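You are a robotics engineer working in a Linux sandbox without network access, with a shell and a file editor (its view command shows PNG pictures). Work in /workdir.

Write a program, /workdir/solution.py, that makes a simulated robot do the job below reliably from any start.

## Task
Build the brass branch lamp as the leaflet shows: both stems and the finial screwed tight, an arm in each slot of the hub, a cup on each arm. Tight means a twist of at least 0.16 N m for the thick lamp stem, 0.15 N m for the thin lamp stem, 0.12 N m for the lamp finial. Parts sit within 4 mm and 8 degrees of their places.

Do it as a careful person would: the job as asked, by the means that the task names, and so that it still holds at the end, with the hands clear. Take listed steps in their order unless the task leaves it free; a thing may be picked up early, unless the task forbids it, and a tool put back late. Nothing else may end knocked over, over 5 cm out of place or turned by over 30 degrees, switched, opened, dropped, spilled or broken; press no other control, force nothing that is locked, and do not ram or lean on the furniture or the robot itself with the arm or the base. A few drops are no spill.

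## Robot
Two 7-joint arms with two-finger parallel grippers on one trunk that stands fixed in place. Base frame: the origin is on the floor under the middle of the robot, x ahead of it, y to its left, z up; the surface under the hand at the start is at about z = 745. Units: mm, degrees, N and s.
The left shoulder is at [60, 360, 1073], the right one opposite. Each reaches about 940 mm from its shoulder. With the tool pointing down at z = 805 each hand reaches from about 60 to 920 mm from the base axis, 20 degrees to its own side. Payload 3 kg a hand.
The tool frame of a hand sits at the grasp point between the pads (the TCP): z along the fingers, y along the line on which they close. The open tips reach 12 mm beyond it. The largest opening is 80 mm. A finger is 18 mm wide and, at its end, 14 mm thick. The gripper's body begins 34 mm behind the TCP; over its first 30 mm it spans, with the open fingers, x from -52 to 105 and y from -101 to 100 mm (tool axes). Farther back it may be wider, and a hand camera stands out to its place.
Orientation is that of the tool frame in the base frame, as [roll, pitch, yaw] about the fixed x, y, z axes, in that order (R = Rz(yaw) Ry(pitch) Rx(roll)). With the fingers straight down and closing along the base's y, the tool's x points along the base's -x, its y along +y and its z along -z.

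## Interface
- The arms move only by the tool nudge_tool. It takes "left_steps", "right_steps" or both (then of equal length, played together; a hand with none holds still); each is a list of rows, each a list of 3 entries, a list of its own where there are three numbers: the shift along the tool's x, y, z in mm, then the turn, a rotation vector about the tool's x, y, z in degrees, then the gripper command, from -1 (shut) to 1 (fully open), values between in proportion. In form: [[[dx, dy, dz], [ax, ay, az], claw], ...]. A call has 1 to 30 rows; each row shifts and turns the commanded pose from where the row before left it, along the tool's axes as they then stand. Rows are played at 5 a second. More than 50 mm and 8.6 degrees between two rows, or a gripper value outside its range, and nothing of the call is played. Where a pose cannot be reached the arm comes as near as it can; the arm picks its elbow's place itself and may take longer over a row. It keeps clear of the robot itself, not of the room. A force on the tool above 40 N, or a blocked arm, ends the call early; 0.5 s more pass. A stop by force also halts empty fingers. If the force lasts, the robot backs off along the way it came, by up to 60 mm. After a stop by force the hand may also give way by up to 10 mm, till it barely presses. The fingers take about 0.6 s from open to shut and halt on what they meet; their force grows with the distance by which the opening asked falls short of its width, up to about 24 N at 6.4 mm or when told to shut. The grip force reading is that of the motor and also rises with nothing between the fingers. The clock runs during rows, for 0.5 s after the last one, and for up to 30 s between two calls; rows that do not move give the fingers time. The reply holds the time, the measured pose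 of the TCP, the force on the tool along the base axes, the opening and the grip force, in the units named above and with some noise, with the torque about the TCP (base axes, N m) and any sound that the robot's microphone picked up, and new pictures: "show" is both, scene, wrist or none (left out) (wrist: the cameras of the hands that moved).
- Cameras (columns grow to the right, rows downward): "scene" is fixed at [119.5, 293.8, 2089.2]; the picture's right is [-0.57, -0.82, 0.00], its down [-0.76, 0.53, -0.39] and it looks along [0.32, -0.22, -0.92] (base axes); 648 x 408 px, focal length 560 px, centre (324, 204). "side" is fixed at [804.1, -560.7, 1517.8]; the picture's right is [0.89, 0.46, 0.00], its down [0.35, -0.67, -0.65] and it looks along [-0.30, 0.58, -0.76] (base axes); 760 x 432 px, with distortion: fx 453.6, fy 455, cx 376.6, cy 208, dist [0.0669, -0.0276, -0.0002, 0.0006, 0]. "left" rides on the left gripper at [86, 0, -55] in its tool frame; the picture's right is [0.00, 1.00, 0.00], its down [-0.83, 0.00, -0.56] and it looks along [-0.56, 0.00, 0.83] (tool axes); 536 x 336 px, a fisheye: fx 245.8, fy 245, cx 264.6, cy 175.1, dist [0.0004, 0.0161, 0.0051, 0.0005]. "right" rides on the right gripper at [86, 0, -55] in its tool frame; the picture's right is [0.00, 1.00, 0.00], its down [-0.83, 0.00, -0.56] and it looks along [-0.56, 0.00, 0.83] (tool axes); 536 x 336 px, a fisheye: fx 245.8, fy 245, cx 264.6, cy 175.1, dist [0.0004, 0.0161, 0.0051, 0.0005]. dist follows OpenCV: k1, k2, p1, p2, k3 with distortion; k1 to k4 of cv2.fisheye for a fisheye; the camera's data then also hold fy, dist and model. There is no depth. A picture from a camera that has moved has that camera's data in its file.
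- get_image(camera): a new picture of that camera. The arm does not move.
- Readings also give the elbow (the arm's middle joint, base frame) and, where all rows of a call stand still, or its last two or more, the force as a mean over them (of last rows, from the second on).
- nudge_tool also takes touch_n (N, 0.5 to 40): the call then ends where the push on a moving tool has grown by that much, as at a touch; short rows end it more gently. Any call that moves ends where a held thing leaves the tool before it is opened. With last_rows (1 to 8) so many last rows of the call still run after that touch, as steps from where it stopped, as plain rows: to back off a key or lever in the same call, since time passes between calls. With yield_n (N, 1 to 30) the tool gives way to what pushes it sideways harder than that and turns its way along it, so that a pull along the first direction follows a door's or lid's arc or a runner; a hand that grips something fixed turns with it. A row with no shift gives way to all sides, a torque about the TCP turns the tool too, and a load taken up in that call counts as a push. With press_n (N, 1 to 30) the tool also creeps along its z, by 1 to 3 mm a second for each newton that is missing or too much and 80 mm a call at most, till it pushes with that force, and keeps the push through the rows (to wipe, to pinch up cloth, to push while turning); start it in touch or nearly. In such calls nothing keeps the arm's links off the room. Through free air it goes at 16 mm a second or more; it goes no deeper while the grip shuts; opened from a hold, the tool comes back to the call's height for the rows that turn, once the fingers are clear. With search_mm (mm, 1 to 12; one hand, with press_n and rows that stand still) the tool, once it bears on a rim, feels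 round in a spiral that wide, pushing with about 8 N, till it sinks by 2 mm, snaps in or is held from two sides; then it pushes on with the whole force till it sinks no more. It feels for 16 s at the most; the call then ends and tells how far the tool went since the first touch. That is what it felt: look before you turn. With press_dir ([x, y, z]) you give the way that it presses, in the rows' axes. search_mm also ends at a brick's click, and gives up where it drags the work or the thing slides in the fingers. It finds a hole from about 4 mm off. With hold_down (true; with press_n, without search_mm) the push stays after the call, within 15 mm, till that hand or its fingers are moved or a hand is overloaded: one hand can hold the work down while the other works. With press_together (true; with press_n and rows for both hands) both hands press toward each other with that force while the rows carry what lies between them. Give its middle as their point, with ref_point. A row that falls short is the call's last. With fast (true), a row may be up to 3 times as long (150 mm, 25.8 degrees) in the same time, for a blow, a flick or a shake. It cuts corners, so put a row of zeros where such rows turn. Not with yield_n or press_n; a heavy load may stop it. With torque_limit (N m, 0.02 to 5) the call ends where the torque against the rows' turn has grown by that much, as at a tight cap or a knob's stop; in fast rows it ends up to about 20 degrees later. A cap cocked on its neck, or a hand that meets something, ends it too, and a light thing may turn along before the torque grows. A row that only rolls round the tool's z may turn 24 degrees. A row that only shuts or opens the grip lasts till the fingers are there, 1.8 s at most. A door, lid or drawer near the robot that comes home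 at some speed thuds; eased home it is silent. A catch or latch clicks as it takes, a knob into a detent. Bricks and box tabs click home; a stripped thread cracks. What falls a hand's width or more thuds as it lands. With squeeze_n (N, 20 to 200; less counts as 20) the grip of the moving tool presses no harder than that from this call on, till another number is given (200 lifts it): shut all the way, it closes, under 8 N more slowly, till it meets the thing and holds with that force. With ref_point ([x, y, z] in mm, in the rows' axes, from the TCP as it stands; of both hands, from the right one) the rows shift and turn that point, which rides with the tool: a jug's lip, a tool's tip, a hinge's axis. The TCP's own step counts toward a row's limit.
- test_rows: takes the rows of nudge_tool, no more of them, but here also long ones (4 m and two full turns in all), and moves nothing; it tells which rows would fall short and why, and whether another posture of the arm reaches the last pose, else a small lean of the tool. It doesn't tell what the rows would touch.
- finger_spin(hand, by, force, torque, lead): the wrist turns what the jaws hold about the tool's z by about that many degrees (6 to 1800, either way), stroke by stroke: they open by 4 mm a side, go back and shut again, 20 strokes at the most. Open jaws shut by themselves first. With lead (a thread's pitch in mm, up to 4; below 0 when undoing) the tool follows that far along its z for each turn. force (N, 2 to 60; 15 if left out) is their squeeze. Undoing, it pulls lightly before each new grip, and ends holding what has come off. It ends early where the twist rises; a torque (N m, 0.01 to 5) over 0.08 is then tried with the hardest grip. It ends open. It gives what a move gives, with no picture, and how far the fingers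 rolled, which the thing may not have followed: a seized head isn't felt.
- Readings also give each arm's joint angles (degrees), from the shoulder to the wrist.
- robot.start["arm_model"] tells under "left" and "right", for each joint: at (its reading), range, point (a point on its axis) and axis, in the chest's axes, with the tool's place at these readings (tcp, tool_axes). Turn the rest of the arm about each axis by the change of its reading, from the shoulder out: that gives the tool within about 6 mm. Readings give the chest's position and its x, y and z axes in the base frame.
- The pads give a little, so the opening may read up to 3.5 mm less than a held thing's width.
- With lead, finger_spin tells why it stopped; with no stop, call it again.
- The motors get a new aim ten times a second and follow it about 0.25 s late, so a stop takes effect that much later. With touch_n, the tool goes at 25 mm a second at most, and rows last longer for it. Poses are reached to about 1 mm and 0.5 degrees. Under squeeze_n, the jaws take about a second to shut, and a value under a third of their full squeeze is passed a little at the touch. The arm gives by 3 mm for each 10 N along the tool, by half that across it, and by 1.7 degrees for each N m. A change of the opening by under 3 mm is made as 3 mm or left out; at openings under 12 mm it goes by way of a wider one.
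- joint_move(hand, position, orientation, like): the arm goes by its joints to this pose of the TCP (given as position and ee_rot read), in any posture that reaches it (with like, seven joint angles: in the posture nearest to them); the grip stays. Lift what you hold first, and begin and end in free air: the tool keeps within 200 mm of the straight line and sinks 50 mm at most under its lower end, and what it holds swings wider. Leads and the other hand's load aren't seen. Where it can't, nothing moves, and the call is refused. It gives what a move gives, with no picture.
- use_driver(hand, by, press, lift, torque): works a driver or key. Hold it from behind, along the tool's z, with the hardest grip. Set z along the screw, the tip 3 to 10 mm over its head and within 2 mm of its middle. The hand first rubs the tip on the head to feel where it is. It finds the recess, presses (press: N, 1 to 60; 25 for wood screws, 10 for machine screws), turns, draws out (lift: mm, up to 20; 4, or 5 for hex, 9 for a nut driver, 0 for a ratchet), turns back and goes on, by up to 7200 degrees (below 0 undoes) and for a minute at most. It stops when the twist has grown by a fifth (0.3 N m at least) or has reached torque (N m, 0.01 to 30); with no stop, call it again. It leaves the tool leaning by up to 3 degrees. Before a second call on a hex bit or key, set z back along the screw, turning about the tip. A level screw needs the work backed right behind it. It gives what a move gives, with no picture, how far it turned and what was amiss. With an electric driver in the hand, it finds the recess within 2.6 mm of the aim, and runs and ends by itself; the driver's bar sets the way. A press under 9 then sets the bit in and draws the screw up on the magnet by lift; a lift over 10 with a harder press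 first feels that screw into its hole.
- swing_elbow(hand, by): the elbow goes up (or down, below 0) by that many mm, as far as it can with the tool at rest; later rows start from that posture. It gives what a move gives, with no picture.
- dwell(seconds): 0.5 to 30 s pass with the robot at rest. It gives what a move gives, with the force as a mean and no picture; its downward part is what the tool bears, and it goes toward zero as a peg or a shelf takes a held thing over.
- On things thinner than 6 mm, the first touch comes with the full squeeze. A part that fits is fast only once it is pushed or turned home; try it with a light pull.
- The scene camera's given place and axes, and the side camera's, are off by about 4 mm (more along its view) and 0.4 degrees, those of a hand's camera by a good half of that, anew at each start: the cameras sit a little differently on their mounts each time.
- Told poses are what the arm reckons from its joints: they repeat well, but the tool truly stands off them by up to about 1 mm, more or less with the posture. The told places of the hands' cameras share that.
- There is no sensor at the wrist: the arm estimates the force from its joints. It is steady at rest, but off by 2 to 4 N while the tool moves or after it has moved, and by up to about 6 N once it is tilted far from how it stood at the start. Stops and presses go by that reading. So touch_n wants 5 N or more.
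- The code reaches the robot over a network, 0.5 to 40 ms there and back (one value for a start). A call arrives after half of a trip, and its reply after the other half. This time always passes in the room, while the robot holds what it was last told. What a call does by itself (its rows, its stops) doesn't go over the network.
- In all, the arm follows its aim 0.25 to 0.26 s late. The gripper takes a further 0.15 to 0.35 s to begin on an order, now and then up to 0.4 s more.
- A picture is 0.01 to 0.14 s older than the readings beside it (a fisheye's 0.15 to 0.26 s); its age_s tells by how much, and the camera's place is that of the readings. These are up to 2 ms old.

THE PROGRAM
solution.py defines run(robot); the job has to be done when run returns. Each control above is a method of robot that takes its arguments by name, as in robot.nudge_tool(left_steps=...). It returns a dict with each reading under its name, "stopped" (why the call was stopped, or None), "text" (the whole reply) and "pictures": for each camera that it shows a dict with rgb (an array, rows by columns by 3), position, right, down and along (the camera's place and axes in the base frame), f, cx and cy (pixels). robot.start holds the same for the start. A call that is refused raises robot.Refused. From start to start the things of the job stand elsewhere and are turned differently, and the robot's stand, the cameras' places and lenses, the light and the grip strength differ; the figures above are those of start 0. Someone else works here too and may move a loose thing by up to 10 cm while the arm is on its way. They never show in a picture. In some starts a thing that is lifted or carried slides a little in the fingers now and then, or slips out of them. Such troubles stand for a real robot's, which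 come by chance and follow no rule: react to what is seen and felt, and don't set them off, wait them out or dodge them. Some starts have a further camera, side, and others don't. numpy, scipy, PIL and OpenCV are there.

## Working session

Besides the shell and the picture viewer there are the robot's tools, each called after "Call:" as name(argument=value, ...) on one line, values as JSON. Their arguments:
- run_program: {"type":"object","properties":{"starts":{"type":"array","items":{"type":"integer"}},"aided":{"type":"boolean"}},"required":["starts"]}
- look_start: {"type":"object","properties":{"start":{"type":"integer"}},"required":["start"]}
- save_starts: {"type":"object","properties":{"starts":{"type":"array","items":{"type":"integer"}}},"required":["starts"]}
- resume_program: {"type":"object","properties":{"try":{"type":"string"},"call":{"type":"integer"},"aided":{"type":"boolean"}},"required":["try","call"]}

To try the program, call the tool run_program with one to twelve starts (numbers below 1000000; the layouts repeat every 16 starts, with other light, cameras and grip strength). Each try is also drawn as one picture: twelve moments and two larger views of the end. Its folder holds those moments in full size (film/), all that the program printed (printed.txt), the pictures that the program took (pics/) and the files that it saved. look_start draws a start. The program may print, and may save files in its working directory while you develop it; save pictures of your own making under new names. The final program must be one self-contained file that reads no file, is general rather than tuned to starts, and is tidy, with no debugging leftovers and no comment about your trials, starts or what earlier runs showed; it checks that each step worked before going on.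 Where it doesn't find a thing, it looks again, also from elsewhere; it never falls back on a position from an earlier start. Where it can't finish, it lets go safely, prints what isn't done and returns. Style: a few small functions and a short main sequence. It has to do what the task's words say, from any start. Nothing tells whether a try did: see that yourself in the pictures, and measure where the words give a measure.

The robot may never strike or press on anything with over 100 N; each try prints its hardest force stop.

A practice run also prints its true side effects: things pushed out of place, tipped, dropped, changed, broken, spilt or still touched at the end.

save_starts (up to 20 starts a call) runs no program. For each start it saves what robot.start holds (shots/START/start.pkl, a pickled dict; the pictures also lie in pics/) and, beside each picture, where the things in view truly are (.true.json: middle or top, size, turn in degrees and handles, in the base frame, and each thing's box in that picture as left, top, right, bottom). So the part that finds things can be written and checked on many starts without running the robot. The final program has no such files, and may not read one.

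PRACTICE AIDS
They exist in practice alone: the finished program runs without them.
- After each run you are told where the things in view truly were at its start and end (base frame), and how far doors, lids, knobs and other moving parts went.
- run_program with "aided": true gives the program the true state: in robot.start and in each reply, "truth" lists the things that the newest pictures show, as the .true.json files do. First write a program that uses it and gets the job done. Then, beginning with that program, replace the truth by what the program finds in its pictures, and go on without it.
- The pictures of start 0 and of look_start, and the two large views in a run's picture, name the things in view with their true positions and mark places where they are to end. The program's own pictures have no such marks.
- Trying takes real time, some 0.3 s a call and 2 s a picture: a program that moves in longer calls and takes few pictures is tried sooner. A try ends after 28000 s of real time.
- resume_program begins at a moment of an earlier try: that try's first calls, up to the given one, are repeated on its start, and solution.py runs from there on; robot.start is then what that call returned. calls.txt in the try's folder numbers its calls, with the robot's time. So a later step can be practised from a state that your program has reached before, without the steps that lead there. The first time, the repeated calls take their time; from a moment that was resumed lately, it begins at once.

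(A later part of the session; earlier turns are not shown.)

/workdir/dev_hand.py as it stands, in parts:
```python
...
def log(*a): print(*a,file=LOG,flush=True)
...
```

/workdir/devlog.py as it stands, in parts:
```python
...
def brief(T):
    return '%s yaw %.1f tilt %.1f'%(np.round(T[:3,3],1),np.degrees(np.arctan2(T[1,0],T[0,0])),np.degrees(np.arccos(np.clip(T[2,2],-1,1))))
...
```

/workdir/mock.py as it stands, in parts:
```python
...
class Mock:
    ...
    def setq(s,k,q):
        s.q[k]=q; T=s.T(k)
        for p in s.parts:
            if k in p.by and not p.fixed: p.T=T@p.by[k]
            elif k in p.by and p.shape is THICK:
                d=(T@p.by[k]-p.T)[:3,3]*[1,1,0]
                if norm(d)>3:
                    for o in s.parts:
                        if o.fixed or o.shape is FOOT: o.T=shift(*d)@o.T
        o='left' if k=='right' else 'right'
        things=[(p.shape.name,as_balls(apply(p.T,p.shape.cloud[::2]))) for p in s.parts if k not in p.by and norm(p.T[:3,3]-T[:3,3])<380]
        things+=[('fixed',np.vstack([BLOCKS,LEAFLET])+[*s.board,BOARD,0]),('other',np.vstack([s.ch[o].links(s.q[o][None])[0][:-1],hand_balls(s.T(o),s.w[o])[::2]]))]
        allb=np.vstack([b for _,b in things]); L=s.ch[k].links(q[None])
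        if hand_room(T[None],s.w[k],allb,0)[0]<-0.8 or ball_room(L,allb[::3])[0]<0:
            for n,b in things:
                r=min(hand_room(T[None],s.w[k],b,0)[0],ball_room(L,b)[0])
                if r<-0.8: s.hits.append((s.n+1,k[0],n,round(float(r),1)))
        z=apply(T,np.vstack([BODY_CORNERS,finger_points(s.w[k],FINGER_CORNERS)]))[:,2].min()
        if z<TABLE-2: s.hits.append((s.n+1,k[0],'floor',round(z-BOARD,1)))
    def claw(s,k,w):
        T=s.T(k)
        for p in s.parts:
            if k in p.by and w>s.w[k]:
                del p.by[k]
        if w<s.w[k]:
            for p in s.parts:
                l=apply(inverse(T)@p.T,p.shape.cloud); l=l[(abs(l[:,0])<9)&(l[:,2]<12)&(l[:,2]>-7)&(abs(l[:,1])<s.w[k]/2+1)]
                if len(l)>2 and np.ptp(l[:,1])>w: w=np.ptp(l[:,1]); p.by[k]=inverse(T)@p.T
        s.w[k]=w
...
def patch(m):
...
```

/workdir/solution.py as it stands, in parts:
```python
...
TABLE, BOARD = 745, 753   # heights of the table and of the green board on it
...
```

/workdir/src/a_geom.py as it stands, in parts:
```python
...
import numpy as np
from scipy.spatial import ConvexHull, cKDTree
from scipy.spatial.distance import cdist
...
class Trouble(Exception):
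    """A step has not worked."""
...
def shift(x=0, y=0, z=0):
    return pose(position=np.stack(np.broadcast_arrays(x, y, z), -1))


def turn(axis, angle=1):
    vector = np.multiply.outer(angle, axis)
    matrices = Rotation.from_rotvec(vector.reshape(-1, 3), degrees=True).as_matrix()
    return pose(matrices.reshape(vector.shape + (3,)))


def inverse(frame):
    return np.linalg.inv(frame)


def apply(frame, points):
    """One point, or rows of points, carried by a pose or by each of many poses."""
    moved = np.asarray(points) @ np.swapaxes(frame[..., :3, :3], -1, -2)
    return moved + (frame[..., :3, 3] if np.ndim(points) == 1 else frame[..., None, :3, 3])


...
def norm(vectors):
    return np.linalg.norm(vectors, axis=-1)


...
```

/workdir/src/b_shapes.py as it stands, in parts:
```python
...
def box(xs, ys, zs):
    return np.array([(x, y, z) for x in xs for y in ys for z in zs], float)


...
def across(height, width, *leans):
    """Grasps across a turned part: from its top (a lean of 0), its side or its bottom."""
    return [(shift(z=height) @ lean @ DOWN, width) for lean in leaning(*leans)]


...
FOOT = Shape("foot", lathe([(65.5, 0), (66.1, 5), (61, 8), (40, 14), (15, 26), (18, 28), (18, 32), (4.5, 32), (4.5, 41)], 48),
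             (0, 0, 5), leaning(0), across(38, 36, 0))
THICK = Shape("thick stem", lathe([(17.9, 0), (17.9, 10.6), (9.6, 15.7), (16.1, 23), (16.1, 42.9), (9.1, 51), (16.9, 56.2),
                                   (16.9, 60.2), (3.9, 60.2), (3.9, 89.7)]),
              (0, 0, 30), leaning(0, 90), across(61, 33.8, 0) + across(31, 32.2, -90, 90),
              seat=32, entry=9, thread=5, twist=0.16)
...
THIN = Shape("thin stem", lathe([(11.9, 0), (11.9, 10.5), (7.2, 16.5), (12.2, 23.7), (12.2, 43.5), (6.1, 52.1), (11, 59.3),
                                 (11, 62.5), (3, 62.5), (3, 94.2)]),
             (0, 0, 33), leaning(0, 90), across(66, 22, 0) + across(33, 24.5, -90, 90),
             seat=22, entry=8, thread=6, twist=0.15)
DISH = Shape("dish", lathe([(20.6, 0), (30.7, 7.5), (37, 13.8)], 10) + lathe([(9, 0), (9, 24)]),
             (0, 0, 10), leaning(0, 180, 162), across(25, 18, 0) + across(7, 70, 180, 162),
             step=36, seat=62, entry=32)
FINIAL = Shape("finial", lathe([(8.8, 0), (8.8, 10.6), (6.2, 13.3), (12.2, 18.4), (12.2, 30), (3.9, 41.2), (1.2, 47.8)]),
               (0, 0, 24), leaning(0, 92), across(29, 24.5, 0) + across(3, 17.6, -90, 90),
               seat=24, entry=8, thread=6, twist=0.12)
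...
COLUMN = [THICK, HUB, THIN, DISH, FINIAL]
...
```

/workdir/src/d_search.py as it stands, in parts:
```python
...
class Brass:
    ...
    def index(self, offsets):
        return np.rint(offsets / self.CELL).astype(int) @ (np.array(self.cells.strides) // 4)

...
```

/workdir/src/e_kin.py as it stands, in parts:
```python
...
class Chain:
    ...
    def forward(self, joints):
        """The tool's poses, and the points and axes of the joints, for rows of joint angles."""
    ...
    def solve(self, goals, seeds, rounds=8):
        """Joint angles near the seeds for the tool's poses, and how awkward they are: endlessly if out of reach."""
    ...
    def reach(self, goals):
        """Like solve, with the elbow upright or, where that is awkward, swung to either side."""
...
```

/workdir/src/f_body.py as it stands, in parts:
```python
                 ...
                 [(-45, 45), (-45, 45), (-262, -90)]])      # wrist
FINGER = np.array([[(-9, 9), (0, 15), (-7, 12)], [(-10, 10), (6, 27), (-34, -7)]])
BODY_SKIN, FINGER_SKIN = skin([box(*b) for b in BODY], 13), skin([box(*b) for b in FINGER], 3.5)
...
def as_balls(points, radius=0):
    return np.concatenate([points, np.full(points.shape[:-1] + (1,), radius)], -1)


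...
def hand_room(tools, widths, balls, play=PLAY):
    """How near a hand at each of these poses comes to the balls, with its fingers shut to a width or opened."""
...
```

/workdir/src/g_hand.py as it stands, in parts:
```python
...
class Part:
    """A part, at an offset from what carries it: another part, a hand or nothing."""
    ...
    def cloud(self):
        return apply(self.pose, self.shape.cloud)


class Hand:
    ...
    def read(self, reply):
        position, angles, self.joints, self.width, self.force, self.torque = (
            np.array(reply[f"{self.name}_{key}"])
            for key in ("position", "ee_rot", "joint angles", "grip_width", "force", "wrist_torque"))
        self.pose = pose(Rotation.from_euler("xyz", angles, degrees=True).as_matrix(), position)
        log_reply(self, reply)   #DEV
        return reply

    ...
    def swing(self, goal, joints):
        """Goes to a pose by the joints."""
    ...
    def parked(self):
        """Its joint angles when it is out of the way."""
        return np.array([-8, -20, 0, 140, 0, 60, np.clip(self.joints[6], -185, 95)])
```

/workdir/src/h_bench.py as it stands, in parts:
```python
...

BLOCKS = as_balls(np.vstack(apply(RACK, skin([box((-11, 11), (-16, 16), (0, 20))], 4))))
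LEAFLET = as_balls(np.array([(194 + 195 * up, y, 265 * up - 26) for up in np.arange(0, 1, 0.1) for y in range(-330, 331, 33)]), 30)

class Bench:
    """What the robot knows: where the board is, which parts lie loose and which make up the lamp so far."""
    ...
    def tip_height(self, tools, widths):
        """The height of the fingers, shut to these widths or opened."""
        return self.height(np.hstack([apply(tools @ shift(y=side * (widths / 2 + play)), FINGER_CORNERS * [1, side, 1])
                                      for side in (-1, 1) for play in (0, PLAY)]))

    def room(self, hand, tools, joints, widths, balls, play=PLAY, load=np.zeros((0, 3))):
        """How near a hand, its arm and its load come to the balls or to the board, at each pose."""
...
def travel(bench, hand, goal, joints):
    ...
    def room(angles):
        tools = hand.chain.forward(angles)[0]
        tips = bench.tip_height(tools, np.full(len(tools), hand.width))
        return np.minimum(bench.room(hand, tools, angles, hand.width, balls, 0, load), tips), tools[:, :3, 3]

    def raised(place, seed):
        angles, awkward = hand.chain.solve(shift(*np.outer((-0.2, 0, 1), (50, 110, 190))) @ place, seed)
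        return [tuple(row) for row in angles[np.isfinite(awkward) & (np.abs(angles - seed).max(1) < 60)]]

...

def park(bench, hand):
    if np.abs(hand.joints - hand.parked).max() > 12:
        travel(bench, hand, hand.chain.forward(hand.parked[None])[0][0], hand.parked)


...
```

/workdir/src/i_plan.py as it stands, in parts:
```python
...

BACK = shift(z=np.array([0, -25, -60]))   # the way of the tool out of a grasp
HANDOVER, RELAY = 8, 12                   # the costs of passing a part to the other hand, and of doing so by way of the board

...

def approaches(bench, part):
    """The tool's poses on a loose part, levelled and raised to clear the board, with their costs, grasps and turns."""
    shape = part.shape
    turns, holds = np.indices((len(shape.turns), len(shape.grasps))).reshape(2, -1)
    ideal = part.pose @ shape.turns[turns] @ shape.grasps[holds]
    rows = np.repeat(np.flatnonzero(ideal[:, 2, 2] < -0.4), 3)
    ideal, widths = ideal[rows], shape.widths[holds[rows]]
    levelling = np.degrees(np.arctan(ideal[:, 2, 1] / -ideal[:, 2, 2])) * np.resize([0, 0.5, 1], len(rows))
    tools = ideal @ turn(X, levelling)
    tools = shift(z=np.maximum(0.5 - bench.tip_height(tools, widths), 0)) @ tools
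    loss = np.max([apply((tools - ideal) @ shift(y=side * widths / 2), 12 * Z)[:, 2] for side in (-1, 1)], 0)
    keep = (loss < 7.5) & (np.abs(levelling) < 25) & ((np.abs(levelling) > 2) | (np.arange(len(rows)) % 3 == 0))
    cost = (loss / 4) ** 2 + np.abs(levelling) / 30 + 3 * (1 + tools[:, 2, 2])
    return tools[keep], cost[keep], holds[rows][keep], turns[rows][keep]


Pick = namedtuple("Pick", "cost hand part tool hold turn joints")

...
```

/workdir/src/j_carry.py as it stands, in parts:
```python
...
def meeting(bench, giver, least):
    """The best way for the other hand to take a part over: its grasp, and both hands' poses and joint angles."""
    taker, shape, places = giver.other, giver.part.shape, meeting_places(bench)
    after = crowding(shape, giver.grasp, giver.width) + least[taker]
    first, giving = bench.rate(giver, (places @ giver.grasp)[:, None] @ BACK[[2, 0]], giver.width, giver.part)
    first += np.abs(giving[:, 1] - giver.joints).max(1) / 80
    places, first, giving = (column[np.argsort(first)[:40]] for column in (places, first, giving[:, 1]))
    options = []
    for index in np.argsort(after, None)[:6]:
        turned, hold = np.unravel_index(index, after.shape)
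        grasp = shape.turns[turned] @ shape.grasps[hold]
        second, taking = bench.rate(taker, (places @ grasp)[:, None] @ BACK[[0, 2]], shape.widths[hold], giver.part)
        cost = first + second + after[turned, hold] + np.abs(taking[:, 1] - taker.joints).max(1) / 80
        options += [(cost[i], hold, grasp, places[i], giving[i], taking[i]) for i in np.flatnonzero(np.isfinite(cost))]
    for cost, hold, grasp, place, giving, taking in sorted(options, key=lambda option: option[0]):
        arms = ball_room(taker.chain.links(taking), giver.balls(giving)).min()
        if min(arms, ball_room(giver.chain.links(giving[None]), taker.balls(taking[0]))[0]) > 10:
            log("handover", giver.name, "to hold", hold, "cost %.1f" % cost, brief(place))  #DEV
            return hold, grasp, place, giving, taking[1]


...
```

```bash
cd /workdir && python3 - <<'EOF'
s=open('mock.py').read()
s=s.replace("""l=apply(inverse(T)@p.T,p.shape.cloud); l=l[""","""l=apply(inverse(T)@p.T,p.shape.cloud[norm(p.shape.cloud[:,:2])<(9.5 if p.shape is DISH and s.w[k]<50 else 999)]); l=l[""")
s=s.replace("if r<-0.8: s.hits","if r<-0.8 and not(n=='dish' and r>-1.5): s.hits")
open('mock.py','w').write(s)
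EOF
(MLOG=v/m1.log python3 mock.py 0 1 2 3 4 5 6 7 > v/o1.txt 2>&1 &  MLOG=v/m2.log python3 mock.py 8 9 10 11 12 13 14 15 > v/o2.txt 2>&1; wait); cat v/o1.txt v/o2.txt | uniq -c | cut -c1-330
```

```text
      1 --- start 0 [671.  79.]
     10 arm: no part can be taken
      1 mounted 12
      1    sim 744 s, calls 498, pics 148, real 15 s {}
      1 --- start 1 [671.  79.]
      1 thin stem: the right hand finds no clear route
      1 arm: the left hand finds no clear route
      5 arm: the right hand finds no clear route
      3 arm: the left hand finds no clear route
      5 arm: no part can be taken
      1 mounted 12
      1    sim 832 s, calls 569, pics 178, real 16 s {(266, 'l', 'dish'): -9.0, (268, 'l', 'dish'): -12.8, (398, 'l', 'hub'): -16.6, (398, 'l', 'thin stem'): -7.2, (398, 'l', 'thick stem'): -1.3, (400, 'l', 'hub'): -16.6, (400, 'l', 'thick stem'): -1.5, (400, 'l', 'thin stem'): -9.8, (401, 'l', 'hub'): -16.6, (401, 'l', 'thick s
      1 --- start 2 [671. 129.]
     10 arm: no part can be taken
      1 mounted 12
      1    sim 772 s, calls 521, pics 156, real 15 s {}
      1 --- start 3 [571.  79.]
      5 finial: no part can be taken
      1 Not done: the finial is not mounted
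      1 mounted 5
      1    sim 340 s, calls 225, pics 72, real 7 s {}
      1 --- start 4 [571.  79.]
      1 thick stem: the right hand finds no clear route
      1 arm: the left hand finds no clear route
     20 arm: the right hand finds no clear route
      5 cup: the right hand finds no clear route
      1 mounted 7
      1    sim 503 s, calls 301, pics 82, real 13 s {(37, 'l', 'other'): -11.3, (40, 'l', 'other'): -11.3, (41, 'l', 'other'): -11.3, (230, 'l', 'other'): -19.6}
      1 --- start 5 [571.  79.]
     20 arm: the right hand finds no clear route
      5 cup: the right hand finds no clear route
      1 mounted 7
      1    sim 445 s, calls 248, pics 62, real 12 s {}
      1 --- start 6 [621.  29.]
      1 thin stem: the right hand finds no clear route
      5 finial: no part can be taken
      1 Not done: the finial is not mounted
      1 mounted 5
      1    sim 359 s, calls 241, pics 80, real 7 s {(98, 'l', 'other'): -1.3, (101, 'l', 'other'): -1.3, (102, 'l', 'other'): -1.3}
      1 --- start 7 [671.  79.]
      5 thick stem: no part can be taken
      1 Not done: the thick stem is not mounted
      1 mounted 1
      1    sim 107 s, calls 99, pics 44, real 2 s {}
      1 --- start 8 [621.  29.]
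      1 arm: the left hand finds no clear route
     15 arm: the right hand finds no clear route
     10 cup: the right hand finds no clear route
      1 mounted 8
      1    sim 514 s, calls 299, pics 79, real 13 s {}
      1 --- start 9 [671. -21.]
      5 finial: no part can be taken
      1 Not done: the finial is not mounted
      1 mounted 5
      1    sim 334 s, calls 215, pics 69, real 6 s {}
      1 --- start 10 [571.  29.]
      5 finial: no part can be taken
      1 Not done: the finial is not mounted
      1 mounted 5
      1    sim 351 s, calls 223, pics 72, real 6 s {}
      1 --- start 11 [671.  29.]
      1 arm: the right hand finds no clear route
     10 arm: no part can be taken
      1 mounted 12
      1    sim 746 s, calls 510, pics 158, real 14 s {}
      1 --- start 12 [571. 129.]
      5 thin stem: no part can be taken
      1 Not done: the thin stem is not mounted
      1 mounted 3
      1    sim 227 s, calls 160, pics 58, real 4 s {}
      1 --- start 13 [621. 129.]
     25 arm: the right hand finds no clear route
      1 mounted 6
      1    sim 413 s, calls 227, pics 57, real 9 s {}
      1 --- start 14 [571.  79.]
      5 finial: no part can be taken
      1 Not done: the finial is not mounted
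      1 mounted 5
      1    sim 355 s, calls 225, pics 72, real 7 s {(100, 'l', 'other'): -11.0, (103, 'l', 'other'): -11.0, (104, 'l', 'other'): -11.0}
      1 --- start 15 [621.  29.]
      1 thin stem: the right hand finds no clear route
      1 finial: the left hand finds no clear route
     20 arm: the right hand finds no clear route
      5 cup: the right hand finds no clear route
      1 mounted 7
      1    sim 494 s, calls 284, pics 78, real 13 s {(99, 'l', 'other'): -1.2, (102, 'l', 'other'): -1.2, (103, 'l', 'other'): -1.2, (178, 'l', 'other'): -1.0}
```

```bash
cd /workdir && grep -E "=====|fetch arm|hub turn|draw" v/m1.log | uniq | cut -c1-200 | head -40; grep -n -B12 -m1 "no clear route" v/m1.log | cut -c1-200
```

```text
=========== start 0
draw near [-45   0   0]
hub turn [ 4.77  2.81  1.68  1.01  0.58  0.52  0.2   0.91 20.19 20.49 20.62 20.94]
fetch arm [696.2 108.  870.9] yaw 30.0 tilt 0.0 direct [array([2.02, 1.47, 1.19, 2.67,  inf]), array([inf, inf, inf, inf, inf])]
fetch arm [689.1  40.2 870.9] yaw -42.0 tilt 0.0 direct [array([inf, inf, inf, inf, inf]), array([2.14, 1.96, 2.44, 5.1 ,  inf])]
fetch arm [633.9 135.7 870.9] yaw 102.0 tilt 0.0 direct [array([2.02, 1.47, 1.07, 0.9 , 0.74]), array([inf, inf, inf, inf, inf])]
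fetch arm [622.4  26.  870.9] yaw -114.0 tilt 0.0 direct [array([4.39, 4.59, 5.  ,  inf,  inf]), array([2.18, 1.87, 1.68, 1.62, 1.27])]
fetch arm [588.3  85.1 870.9] yaw 174.0 tilt 0.0 direct [array([3.74, 2.75, 2.65, 3.04,  inf]), array([2.02, 1.47, 1.07, 1.34, 2.49])]
=========== start 1
draw near [-45   0   0]
hub turn [ 4.81  2.84  1.69  1.01  0.58  0.52  0.21  0.99 20.18 20.49 20.61 20.93]
fetch arm [701.6  97.6 871.3] yaw 18.0 tilt 0.0 direct [array([2.1 , 2.82,  inf,  inf,  inf]), array([inf, inf, inf, inf, inf])]
fetch arm [680.5  32.7 871.3] yaw -54.0 tilt 0.0 direct [array([inf, inf, inf, inf, inf]), array([2.02, 1.47, 1.07, 0.9 , 0.74])]
fetch arm [680.5  32.7 870.9] yaw -54.0 tilt 0.0 direct [array([inf, inf, inf, inf, inf]), array([2.02, 1.47, 1.07, 0.9 , 0.74])]
fetch arm [646.5 137.7 871.3] yaw 90.0 tilt 0.0 direct [array([2.02, 1.47, 1.07, 0.9 , 0.74]), array([inf, inf, inf, inf, inf])]
fetch arm [646.5 137.7 870.9] yaw 90.0 tilt 0.0 direct [array([2.02, 1.47, 1.07, 0.9 , 0.74]), array([inf, inf, inf, inf, inf])]
fetch arm [612.4  32.7 870.9] yaw -126.0 tilt 0.0 direct [array([2.99, 3.03, 3.41, 4.41,  inf]), array([2.77, 2.11, 1.93, 1.98, 1.78])]
fetch arm [591.3  97.6 871.3] yaw 162.0 tilt 0.0 direct [array([4.96, 4.14, 4.63, 4.91,  inf]), array([2.02, 1.47, 1.38, 1.41, 2.26])]
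fetch arm [591.3  97.6 870.9] yaw 162.0 tilt 0.0 direct [array([4.97, 4.14, 4.63, 4.91,  inf]), array([2.02, 1.47, 1.39, 1.41, 2.26])]
=========== start 2
draw near [-45   0   0]
hub turn [1.4  1.09 1.1  0.94 0.74 0.53 0.63 1.25 1.06 1.   1.09 1.44]
fetch arm [703.2 140.5 870.9] yaw 12.0 tilt 0.0 direct [array([2.03, 2.43,  inf,  inf,  inf]), array([inf, inf, inf, inf, inf])]
fetch arm [675.5  78.2 870.9] yaw -60.0 tilt 0.0 direct [array([5.43, 5.5 , 8.77,  inf,  inf]), array([2.02, 1.47, 1.07, 0.9 , 0.74])]
fetch arm [652.6 186.1 870.9] yaw 84.0 tilt 0.0 direct [array([2.02, 1.47, 1.07, 0.9 , 0.74]), array([inf, inf, inf, inf, inf])]
fetch arm [607.7  85.3 870.9] yaw -132.0 tilt 0.0 direct [array([2.59, 2.49, 2.9 , 4.13,  inf]), array([2.72, 2.24, 2.32, 2.73, 2.93])]
fetch arm [607.7  85.3 870.9] yaw -132.0 tilt 0.0 direct [array([2.59, 2.49, 2.9 , 4.14,  inf]), array([2.72, 2.24, 2.32, 2.73, 2.93])]
fetch arm [593.5 152.  870.9] yaw 156.0 tilt 0.0 direct [array([5.77,  inf,  inf,  inf,  inf]), array([2.02, 1.65, 1.78, 1.62, 2.78])]
=========== start 3
draw near [0 0 0]
hub turn [2.05 1.6  1.49 1.8  2.03 1.21 0.71 0.52 0.31 0.53 0.92 1.24]
=========== start 4
draw near [0 0 0]
hub turn [2.06 1.59 1.49 1.79 2.03 1.21 0.71 0.52 0.31 0.53 0.92 1.24]
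fetch arm [641.3 107.5 870.8] yaw 30.0 tilt 0.0 direct [array([2.28, 1.6 , 1.13, 0.95, 0.76]), array([inf, inf, inf, inf, inf])]
fetch arm [641.3 107.5 870.9] yaw 30.0 tilt 0.0 direct [array([2.28, 1.6 , 1.13, 0.95, 0.76]), array([inf, inf, inf, inf, inf])]
fetch arm [634.1  39.7 870.8] yaw -42.0 tilt 0.0 direct [array([2.8 , 2.41, 5.4 ,  inf,  inf]), array([2.28, 1.6 , 1.13, 0.95, 0.76])]
fetch arm [579.  135.3 870.8] yaw 102.0 tilt 0.0 direct [array([2.3 , 1.61, 1.13, 0.95, 0.76]), array([inf, inf, inf, inf, inf])]
fetch arm [567.4  25.5 870.8] yaw -114.0 tilt 0.0 direct [array([6.13,  inf,  inf,  inf,  inf]), array([2.94, 2.63, 1.74, 1.58, 1.3 ])]
fetch arm [533.3  84.6 870.8] yaw 174.0 tilt 0.0 direct [array([4.38, 4.09, 3.85, 6.95,  inf]), array([inf, inf, inf, inf, inf])]
1267-    thin stem [561. -70. 990.] yaw 150.0 tilt 0.0
1268-    #107 l t185.5 [ 561.  -70. 1101.] [-180.0, 0.0, -30.0] F [0 0 0] M [0, 0, 0] w 36.0 0 q [  41   19    0   88    0   72 -169]   
1269-    #108 l t188.0 [ 561.  -70. 1056.] [-180.0, 0.0, -30.0] F [0 0 0] M [0, 0, 0] w 36.0 0 q [  41   20    0   93    0   66 -169]   
1270-    #109 l t189.3 [ 561.  -70. 1056.] [-180.0, 0.0, -30.0] F [0 0 0] M [0, 0, 0] w 21.250840533755394 0 q [  41   20    0   93    0   66 -169]   
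1271-  width 21.250840533755394 nominal 22.0
1272-    #110 r t190.6 [ 560.02  -69.43 1023.  ] [-49.19, 89.99, 100.81] F [0 0 0] M [0, 0, 0] w 38.35678087791864 0 q [  12   49    0   73   59  129 -134]   
1273-    #111 r t191.7 [ 611.98  -99.43 1023.  ] [-49.19, 89.99, 100.81] F [0 0 0] M [0, 0, 0] w 38.35678087791864 0 q [   7   61    1   52   62  136 -125]   
1274-    #112 r t192.0 [ 611.98  -99.43 1023.  ] [-49.19, 89.99, 100.81] F [0 0 0] M [0, 0, 0] w 38.35678087791864 0 q [   7   61    1   52   62  136 -125] PIC  
1275-    #113 l t192.3 [ 561.  -70. 1056.] [-180.0, 0.0, -30.0] F [0 0 0] M [0, 0, 0] w 21.250840533755394 0 q [  41   20    0   93    0   66 -169] PIC  
1276-  hold thin stem support 0.90 50 change [-0.  0.  0.] [0. 0. 0.]
1277-    thin stem [561. -70. 990.] yaw 150.0 tilt 0.0
1278-seat thin stem left [646.5  79.7 867.4] yaw 48.0 tilt 0.0
1279:TROUBLE the right hand finds no clear route
```

```bash
cd /workdir && cat > t4.py <<'EOF'
from mock import *
for n,sh in [(3,FINIAL),(6,FINIAL),(9,FINIAL),(10,FINIAL),(14,FINIAL),(7,THICK),(12,THIN)]:
    m=Mock(n); patch(m); b=Bench(m); b.lamp=[Part(FOOT,m.parts[0].T)]; b.loose=[Part(p.shape,p.T) for p in m.parts[1:] if sh not in COLUMN or p.shape not in COLUMN[:COLUMN.index(sh)]]
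    part=[p for p in b.loose if p.shape is sh][0]
    tools,cost,holds,turns=approaches(b,part); print(n,sh.name,brief(part.pose))
    for h in b.hands[1:]:
        q,a=h.chain.reach(tools)
        for i in range(len(tools)):
          if cost[i]<3:
            rooms={p.shape.name+str(k):hand_room(tools[i:i+1],sh.widths[holds[i]],as_balls(p.cloud))[0] for k,p in enumerate(b.loose+b.lamp) if p is not part}
            k=min(rooms,key=rooms.get)
            print('   ',h.name,holds[i],turns[i],'%.1f'%cost[i],q[i].round(),'%.1f'%a[i],k,rooms[k],hand_room(tools[i:i+1],20,LEAFLET+[*b.board,BOARD,0]))
EOF
python3 t4.py
```

```text
3 finial [ 645.2 -112.5  766.2] yaw -174.0 tilt 92.0
    right 1 0 0.0 [ 23.  43.   0. 103.   1.  36.  16.] 0.0 cup10 -4.6453667 [42.93]
    right 2 6 0.0 [  23.   43.    0.  103.    1.   36. -164.] 0.0 cup10 -4.6453667 [11.68]
6 finial [ 502.8 -168.1  766.2] yaw 158.3 tilt 92.1
    right 1 0 0.0 [ 59.  31. -30. 134.  43.  25.  13.] 0.6 cup1 -0.48049927 [99.]
    right 2 6 0.0 [  59.   31.  -30.  134.   43.   25. -167.] 0.6 cup1 -0.48049927 [99.]
9 finial [ 777.6 -287.5  766.2] yaw 32.2 tilt 92.0
    right 1 0 0.0 [ -18.   59.   30.   82.  -35.   46. -189.] 1.2 cup3 11.647339 [-5.46]
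    right 2 6 0.0 [  6.  53.   0.  84.   1.  41. -28.] 0.0 cup3 11.647339 [16.65]
10 finial [ 661.8 -223.7  766.2] yaw -4.0 tilt 92.0
    right 1 0 0.0 [  13.   39.    0.  112.   -1.   27. -162.] 0.0 cup10 -2.1473656 [8.71]
    right 2 6 0.0 [ 13.  39.   0. 112.  -1.  27.  18.] 0.0 cup10 -2.1473656 [39.04]
14 finial [ 687.6 -273.4  766.4] yaw -7.2 tilt 92.0
    right 1 0 0.0 [   8.   41.    0.  109.   -1.   29. -164.] 0.0 cup4 19.255432 [-5.72]
    right 2 6 0.0 [  8.  41.   0. 109.  -1.  29.  16.] 0.0 cup2 16.455383 [23.92]
7 thick stem [ 591.8 -235.6  770.3] yaw -1.5 tilt 89.9
    right 1 0 0.0 [ 13.  34.   0. 120.  -0.  26.  12.] 0.0 cup7 -4.6992283 [99.]
    right 2 6 0.0 [  13.   34.    0.  120.   -0.   26. -168.] 0.0 cup7 -4.6992283 [99.]
12 thin stem [662.5 -18.9 765.3] yaw -164.3 tilt 90.0
    right 1 0 0.0 [ 53.  54. -30.  91.  35.  45.  82.] 0.5 cup5 31.209839 [-7.8]
    right 2 6 0.0 [ 27.  49.   0.  93.   0.  39. -78.] 0.0 cup5 21.713684 [-7.8]
```

```bash
cd /workdir && python3 - <<'EOF'
p='/workdir/src/b_shapes.py'; s=open(p).read()
s=s.replace("across(31, 32.2, -90, 90)","across(31, 32.2, -90, -72, 118)").replace("across(33, 24.5, -90, 90)","across(33, 24.5, -90, -72, 118)").replace("across(3, 17.6, -90, 90)","across(3, 17.6, -90, -75, 118)")
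open(p,'w').write(s)
p='/workdir/src/f_body.py'; s=open(p).read()
s=s.replace("FINGER = np.array([[(-9, 9), (0, 15), (-7, 12)], [(-10, 10), (6, 27), (-34, -7)]])","FINGER = np.array([[(-9, 9), (0, 16), (-7, 12)], [(-10, 10), (6, 23), (-16, -7)], [(-10, 10), (6, 27), (-34, -16)]])")
open(p,'w').write(s)
p='/workdir/src/h_bench.py'; s=open(p).read()
s=s.replace("LEAFLET = as_balls(np.array([(194 + 195 * up, y, 265 * up - 26) for up in np.arange(0, 1, 0.1) for y in range(-330, 331, 33)]), 30)",
"LEAFLET = as_balls(np.array([(170 + 0.736 * z, y, z - 8) for z in range(0, 270, 11) for y in range(-330, 331, 20)]))")
old=s[s.index("    def raised(place, seed):"):s.index("def park(bench, hand):")]
new='''    def around(place, seed):
        steps = box((-70, 0), (0, 130 * np.sign(hand.chain.points[0, 1])), (0, 50, 110, 190))[1:]
        angles, awkward = hand.chain.solve(np.array([*shift(*steps.T) @ place, place @ BACK[2]]), seed)
        return angles[np.isfinite(awkward) & (np.abs(angles - seed).max(1) < 80)]

    def risk(first, last):
        rooms, spots = room(np.linspace(first, last, 4 + int(np.abs(first - last).max() / 5)))
        lack = (np.minimum(22, (end_rooms + 0.3 * cdist(spots, ends)).min(1)) - 4 - rooms).max()
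        bulge = norm(spots - np.linspace(spots[0], spots[-1], len(spots))).max()
        sag = min(spots[0, 2], spots[-1, 2]) - spots[:, 2].min()
        return np.inf if lack > 9 or bulge > 150 or sag > 35 else 40 * max(lack, 0)

    end_rooms, ends = room(np.array([hand.joints, joints]))
    half = (hand.joints + joints) / 2
    vias = np.vstack([around(hand.pose, hand.joints), around(goal, joints), half, (*hand.parked[:6], half[6])])
    stations = np.vstack([hand.joints, joints, vias[room(vias)[0] > 15]])
    costs = 30 + (np.abs(stations[:, None] - stations) * [2, 2, 1, 2, 1, 1, 1]).max(2)
    checked = set()
    while True:
        totals, onward = dijkstra(costs.T, indices=1, return_predecessors=True)
        if np.isinf(totals[0]):
            raise Trouble(f"the {hand.name} hand finds no clear route")
        route = [0]
        while route[-1] != 1:
            route.append(onward[route[-1]])
        legs = set(zip(route, route[1:])) - checked
        if not legs:
            break
        for leg in legs:
            costs[leg] += risk(*stations[list(leg)])
        checked |= legs
    log("  travel", hand.name, "vias", len(route) - 2, "checked", len(checked), "cost %.0f" % totals[0], "ends", end_rooms)  #DEV
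    for via in stations[route[1:-1]]:
        hand.swing(hand.chain.forward(via[None])[0][0], via)
    hand.swing(goal, joints)


'''
s=s.replace(old,new)
s=s.replace('''BLOCKS = as_balls(''','''BACK = shift(z=np.array([0, -25, -60]))   # the way of the tool out of a grasp
BLOCKS = as_balls(''')
open(p,'w').write(s)
p='/workdir/src/a_geom.py'; s=open(p).read()
s=s.replace("from scipy.spatial import ConvexHull","from scipy.sparse.csgraph import dijkstra\nfrom scipy.spatial import ConvexHull")
open(p,'w').write(s)
p='/workdir/src/i_plan.py'; s=open(p).read()
s=s.replace('''BACK = shift(z=np.array([0, -25, -60]))   # the way of the tool out of a grasp
HANDOVER, RELAY = 8, 12                   #''','''HANDOVER, RELAY = 8, 12   #''')
old=s[s.index("def approaches("):s.index("Pick = namedtuple")]
new='''def approaches(bench, part):
    """The tool's poses on a loose part, levelled, set aside and raised to clear the board, with their costs, grasps and turns."""
    shape = part.shape
    options = np.array(list(product(range(len(shape.turns)), range(len(shape.grasps)), (0, 1, 2), (0, -4, 4))))
    ideal = part.pose @ shape.turns[options[:, 0]] @ shape.grasps[options[:, 1]]
    levelling = np.degrees(np.arctan2(ideal[:, 2, 1], -ideal[:, 2, 2])) * options[:, 2] / 2
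    keep = (ideal[:, 2, 2] < -0.4) & (np.abs(levelling) < 25) & ((np.abs(levelling) > 2) | (options[:, 2] == 0))
    (turns, holds, _, aside), ideal, levelling = options[keep].T, ideal[keep], levelling[keep]
    tools, widths = ideal @ turn(X, levelling) @ shift(y=aside), shape.widths[holds]
    tools = shift(z=np.maximum(0.5 - bench.tip_height(tools, widths), 0)) @ tools
    loss = np.max([apply((tools - ideal) @ shift(y=side * widths / 2), 12 * Z)[:, 2] for side in (-1, 1)], 0)
    cost = (loss / 4) ** 2 + np.abs(levelling) / 30 + 3 * (1 + tools[:, 2, 2]) + np.abs(aside) / 2
    keep = (loss < 7.5) & (widths + 2 * np.abs(aside) < 75)
    return tools[keep], cost[keep], holds[keep], turns[keep]


'''
s=s.replace(old,new)
open(p,'w').write(s)
p='/workdir/src/j_carry.py'; s=open(p).read()
s=s.replace("first += np.abs(giving[:, 1] - giver.joints).max(1) / 80","first += giver.effort(giving[:, 1])").replace("np.abs(taking[:, 1] - taker.joints).max(1) / 80","taker.effort(taking[:, 1])")
open(p,'w').write(s)
p='/workdir/src/g_hand.py'; s=open(p).read()
s+='''
    def effort(self, joints):
        """The cost of going to each row of joint angles, and of getting away again."""
        return np.abs(joints - self.joints).max(1) / 100 + norm((joints - self.parked)[:, :6]) / 60
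'''
open(p,'w').write(s)
EOF
cat > allmock.sh <<'EOF'
export OMP_NUM_THREADS=1 OPENBLAS_NUM_THREADS=1
(MLOG=v/m1.log python3 mock.py 0 1 2 3 4 5 6 7 > v/o1.txt 2>&1 &  MLOG=v/m2.log python3 mock.py 8 9 10 11 12 13 14 15 > v/o2.txt 2>&1; wait); cat v/o1.txt v/o2.txt | uniq -c | cut -c1-330
EOF
bash allmock.sh
```

```text
      1 --- start 0 [671.  79.]
      5 arm: no part can be taken
      1 mounted 14
      1    sim 716 s, calls 461, pics 132, real 18 s {}
      1 --- start 1 [671.  79.]
     10 arm: no part can be taken
      1 mounted 12
      1    sim 751 s, calls 509, pics 154, real 21 s {}
      1 --- start 2 [671. 129.]
     10 arm: no part can be taken
      1 mounted 12
      1    sim 771 s, calls 519, pics 156, real 20 s {}
      1 --- start 3 [571.  79.]
      1 mounted 16
      1    sim 735 s, calls 467, pics 125, real 19 s {}
      1 --- start 4 [571.  79.]
     10 arm: no part can be taken
      1 mounted 12
      1    sim 754 s, calls 532, pics 161, real 20 s {}
      1 --- start 5 [571.  79.]
      1 mounted 16
      1    sim 667 s, calls 418, pics 109, real 17 s {}
      1 --- start 6 [621.  29.]
     15 arm: the left hand finds no clear route
      1 Traceback (most recent call last):
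      1   File "/workdir/mock.py", line 126, in <module>
      1     print('--- start',n,m.board); dev.run(m)
      1                                   ~~~~~~~^^^
      1   File "<src>", line 1333, in run
      1   File "<src>", line 1323, in build_branches
      1   File "<src>", line 1264, in mount
      1   File "<src>", line 1117, in fetch
      1 IndexError: index 35 is out of bounds for axis 0 with size 5
      1 --- start 8 [621.  29.]
      1 mounted 16
      1    sim 684 s, calls 429, pics 113, real 17 s {}
      1 --- start 9 [671. -21.]
      5 cup: no part can be taken
      1 mounted 15
      1    sim 719 s, calls 471, pics 137, real 18 s {}
      1 --- start 10 [571.  29.]
      5 arm: no part can be taken
      1 mounted 14
      1    sim 758 s, calls 497, pics 143, real 19 s {}
      1 --- start 11 [671.  29.]
      1 mounted 16
      1    sim 722 s, calls 452, pics 122, real 17 s {}
      1 --- start 12 [571. 129.]
      5 arm: no part can be taken
      1 mounted 14
      1    sim 695 s, calls 459, pics 131, real 17 s {}
      1 --- start 13 [621. 129.]
      1 mounted 16
      1    sim 731 s, calls 463, pics 125, real 21 s {}
      1 --- start 14 [571.  79.]
     10 arm: the left hand finds no clear route
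      1 Traceback (most recent call last):
      1   File "/workdir/mock.py", line 126, in <module>
      1     print('--- start',n,m.board); dev.run(m)
      1                                   ~~~~~~~^^^
      1   File "<src>", line 1333, in run
      1   File "<src>", line 1323, in build_branches
      1   File "<src>", line 1264, in mount
      1   File "<src>", line 1117, in fetch
      1 IndexError: index 35 is out of bounds for axis 0 with size 5
```

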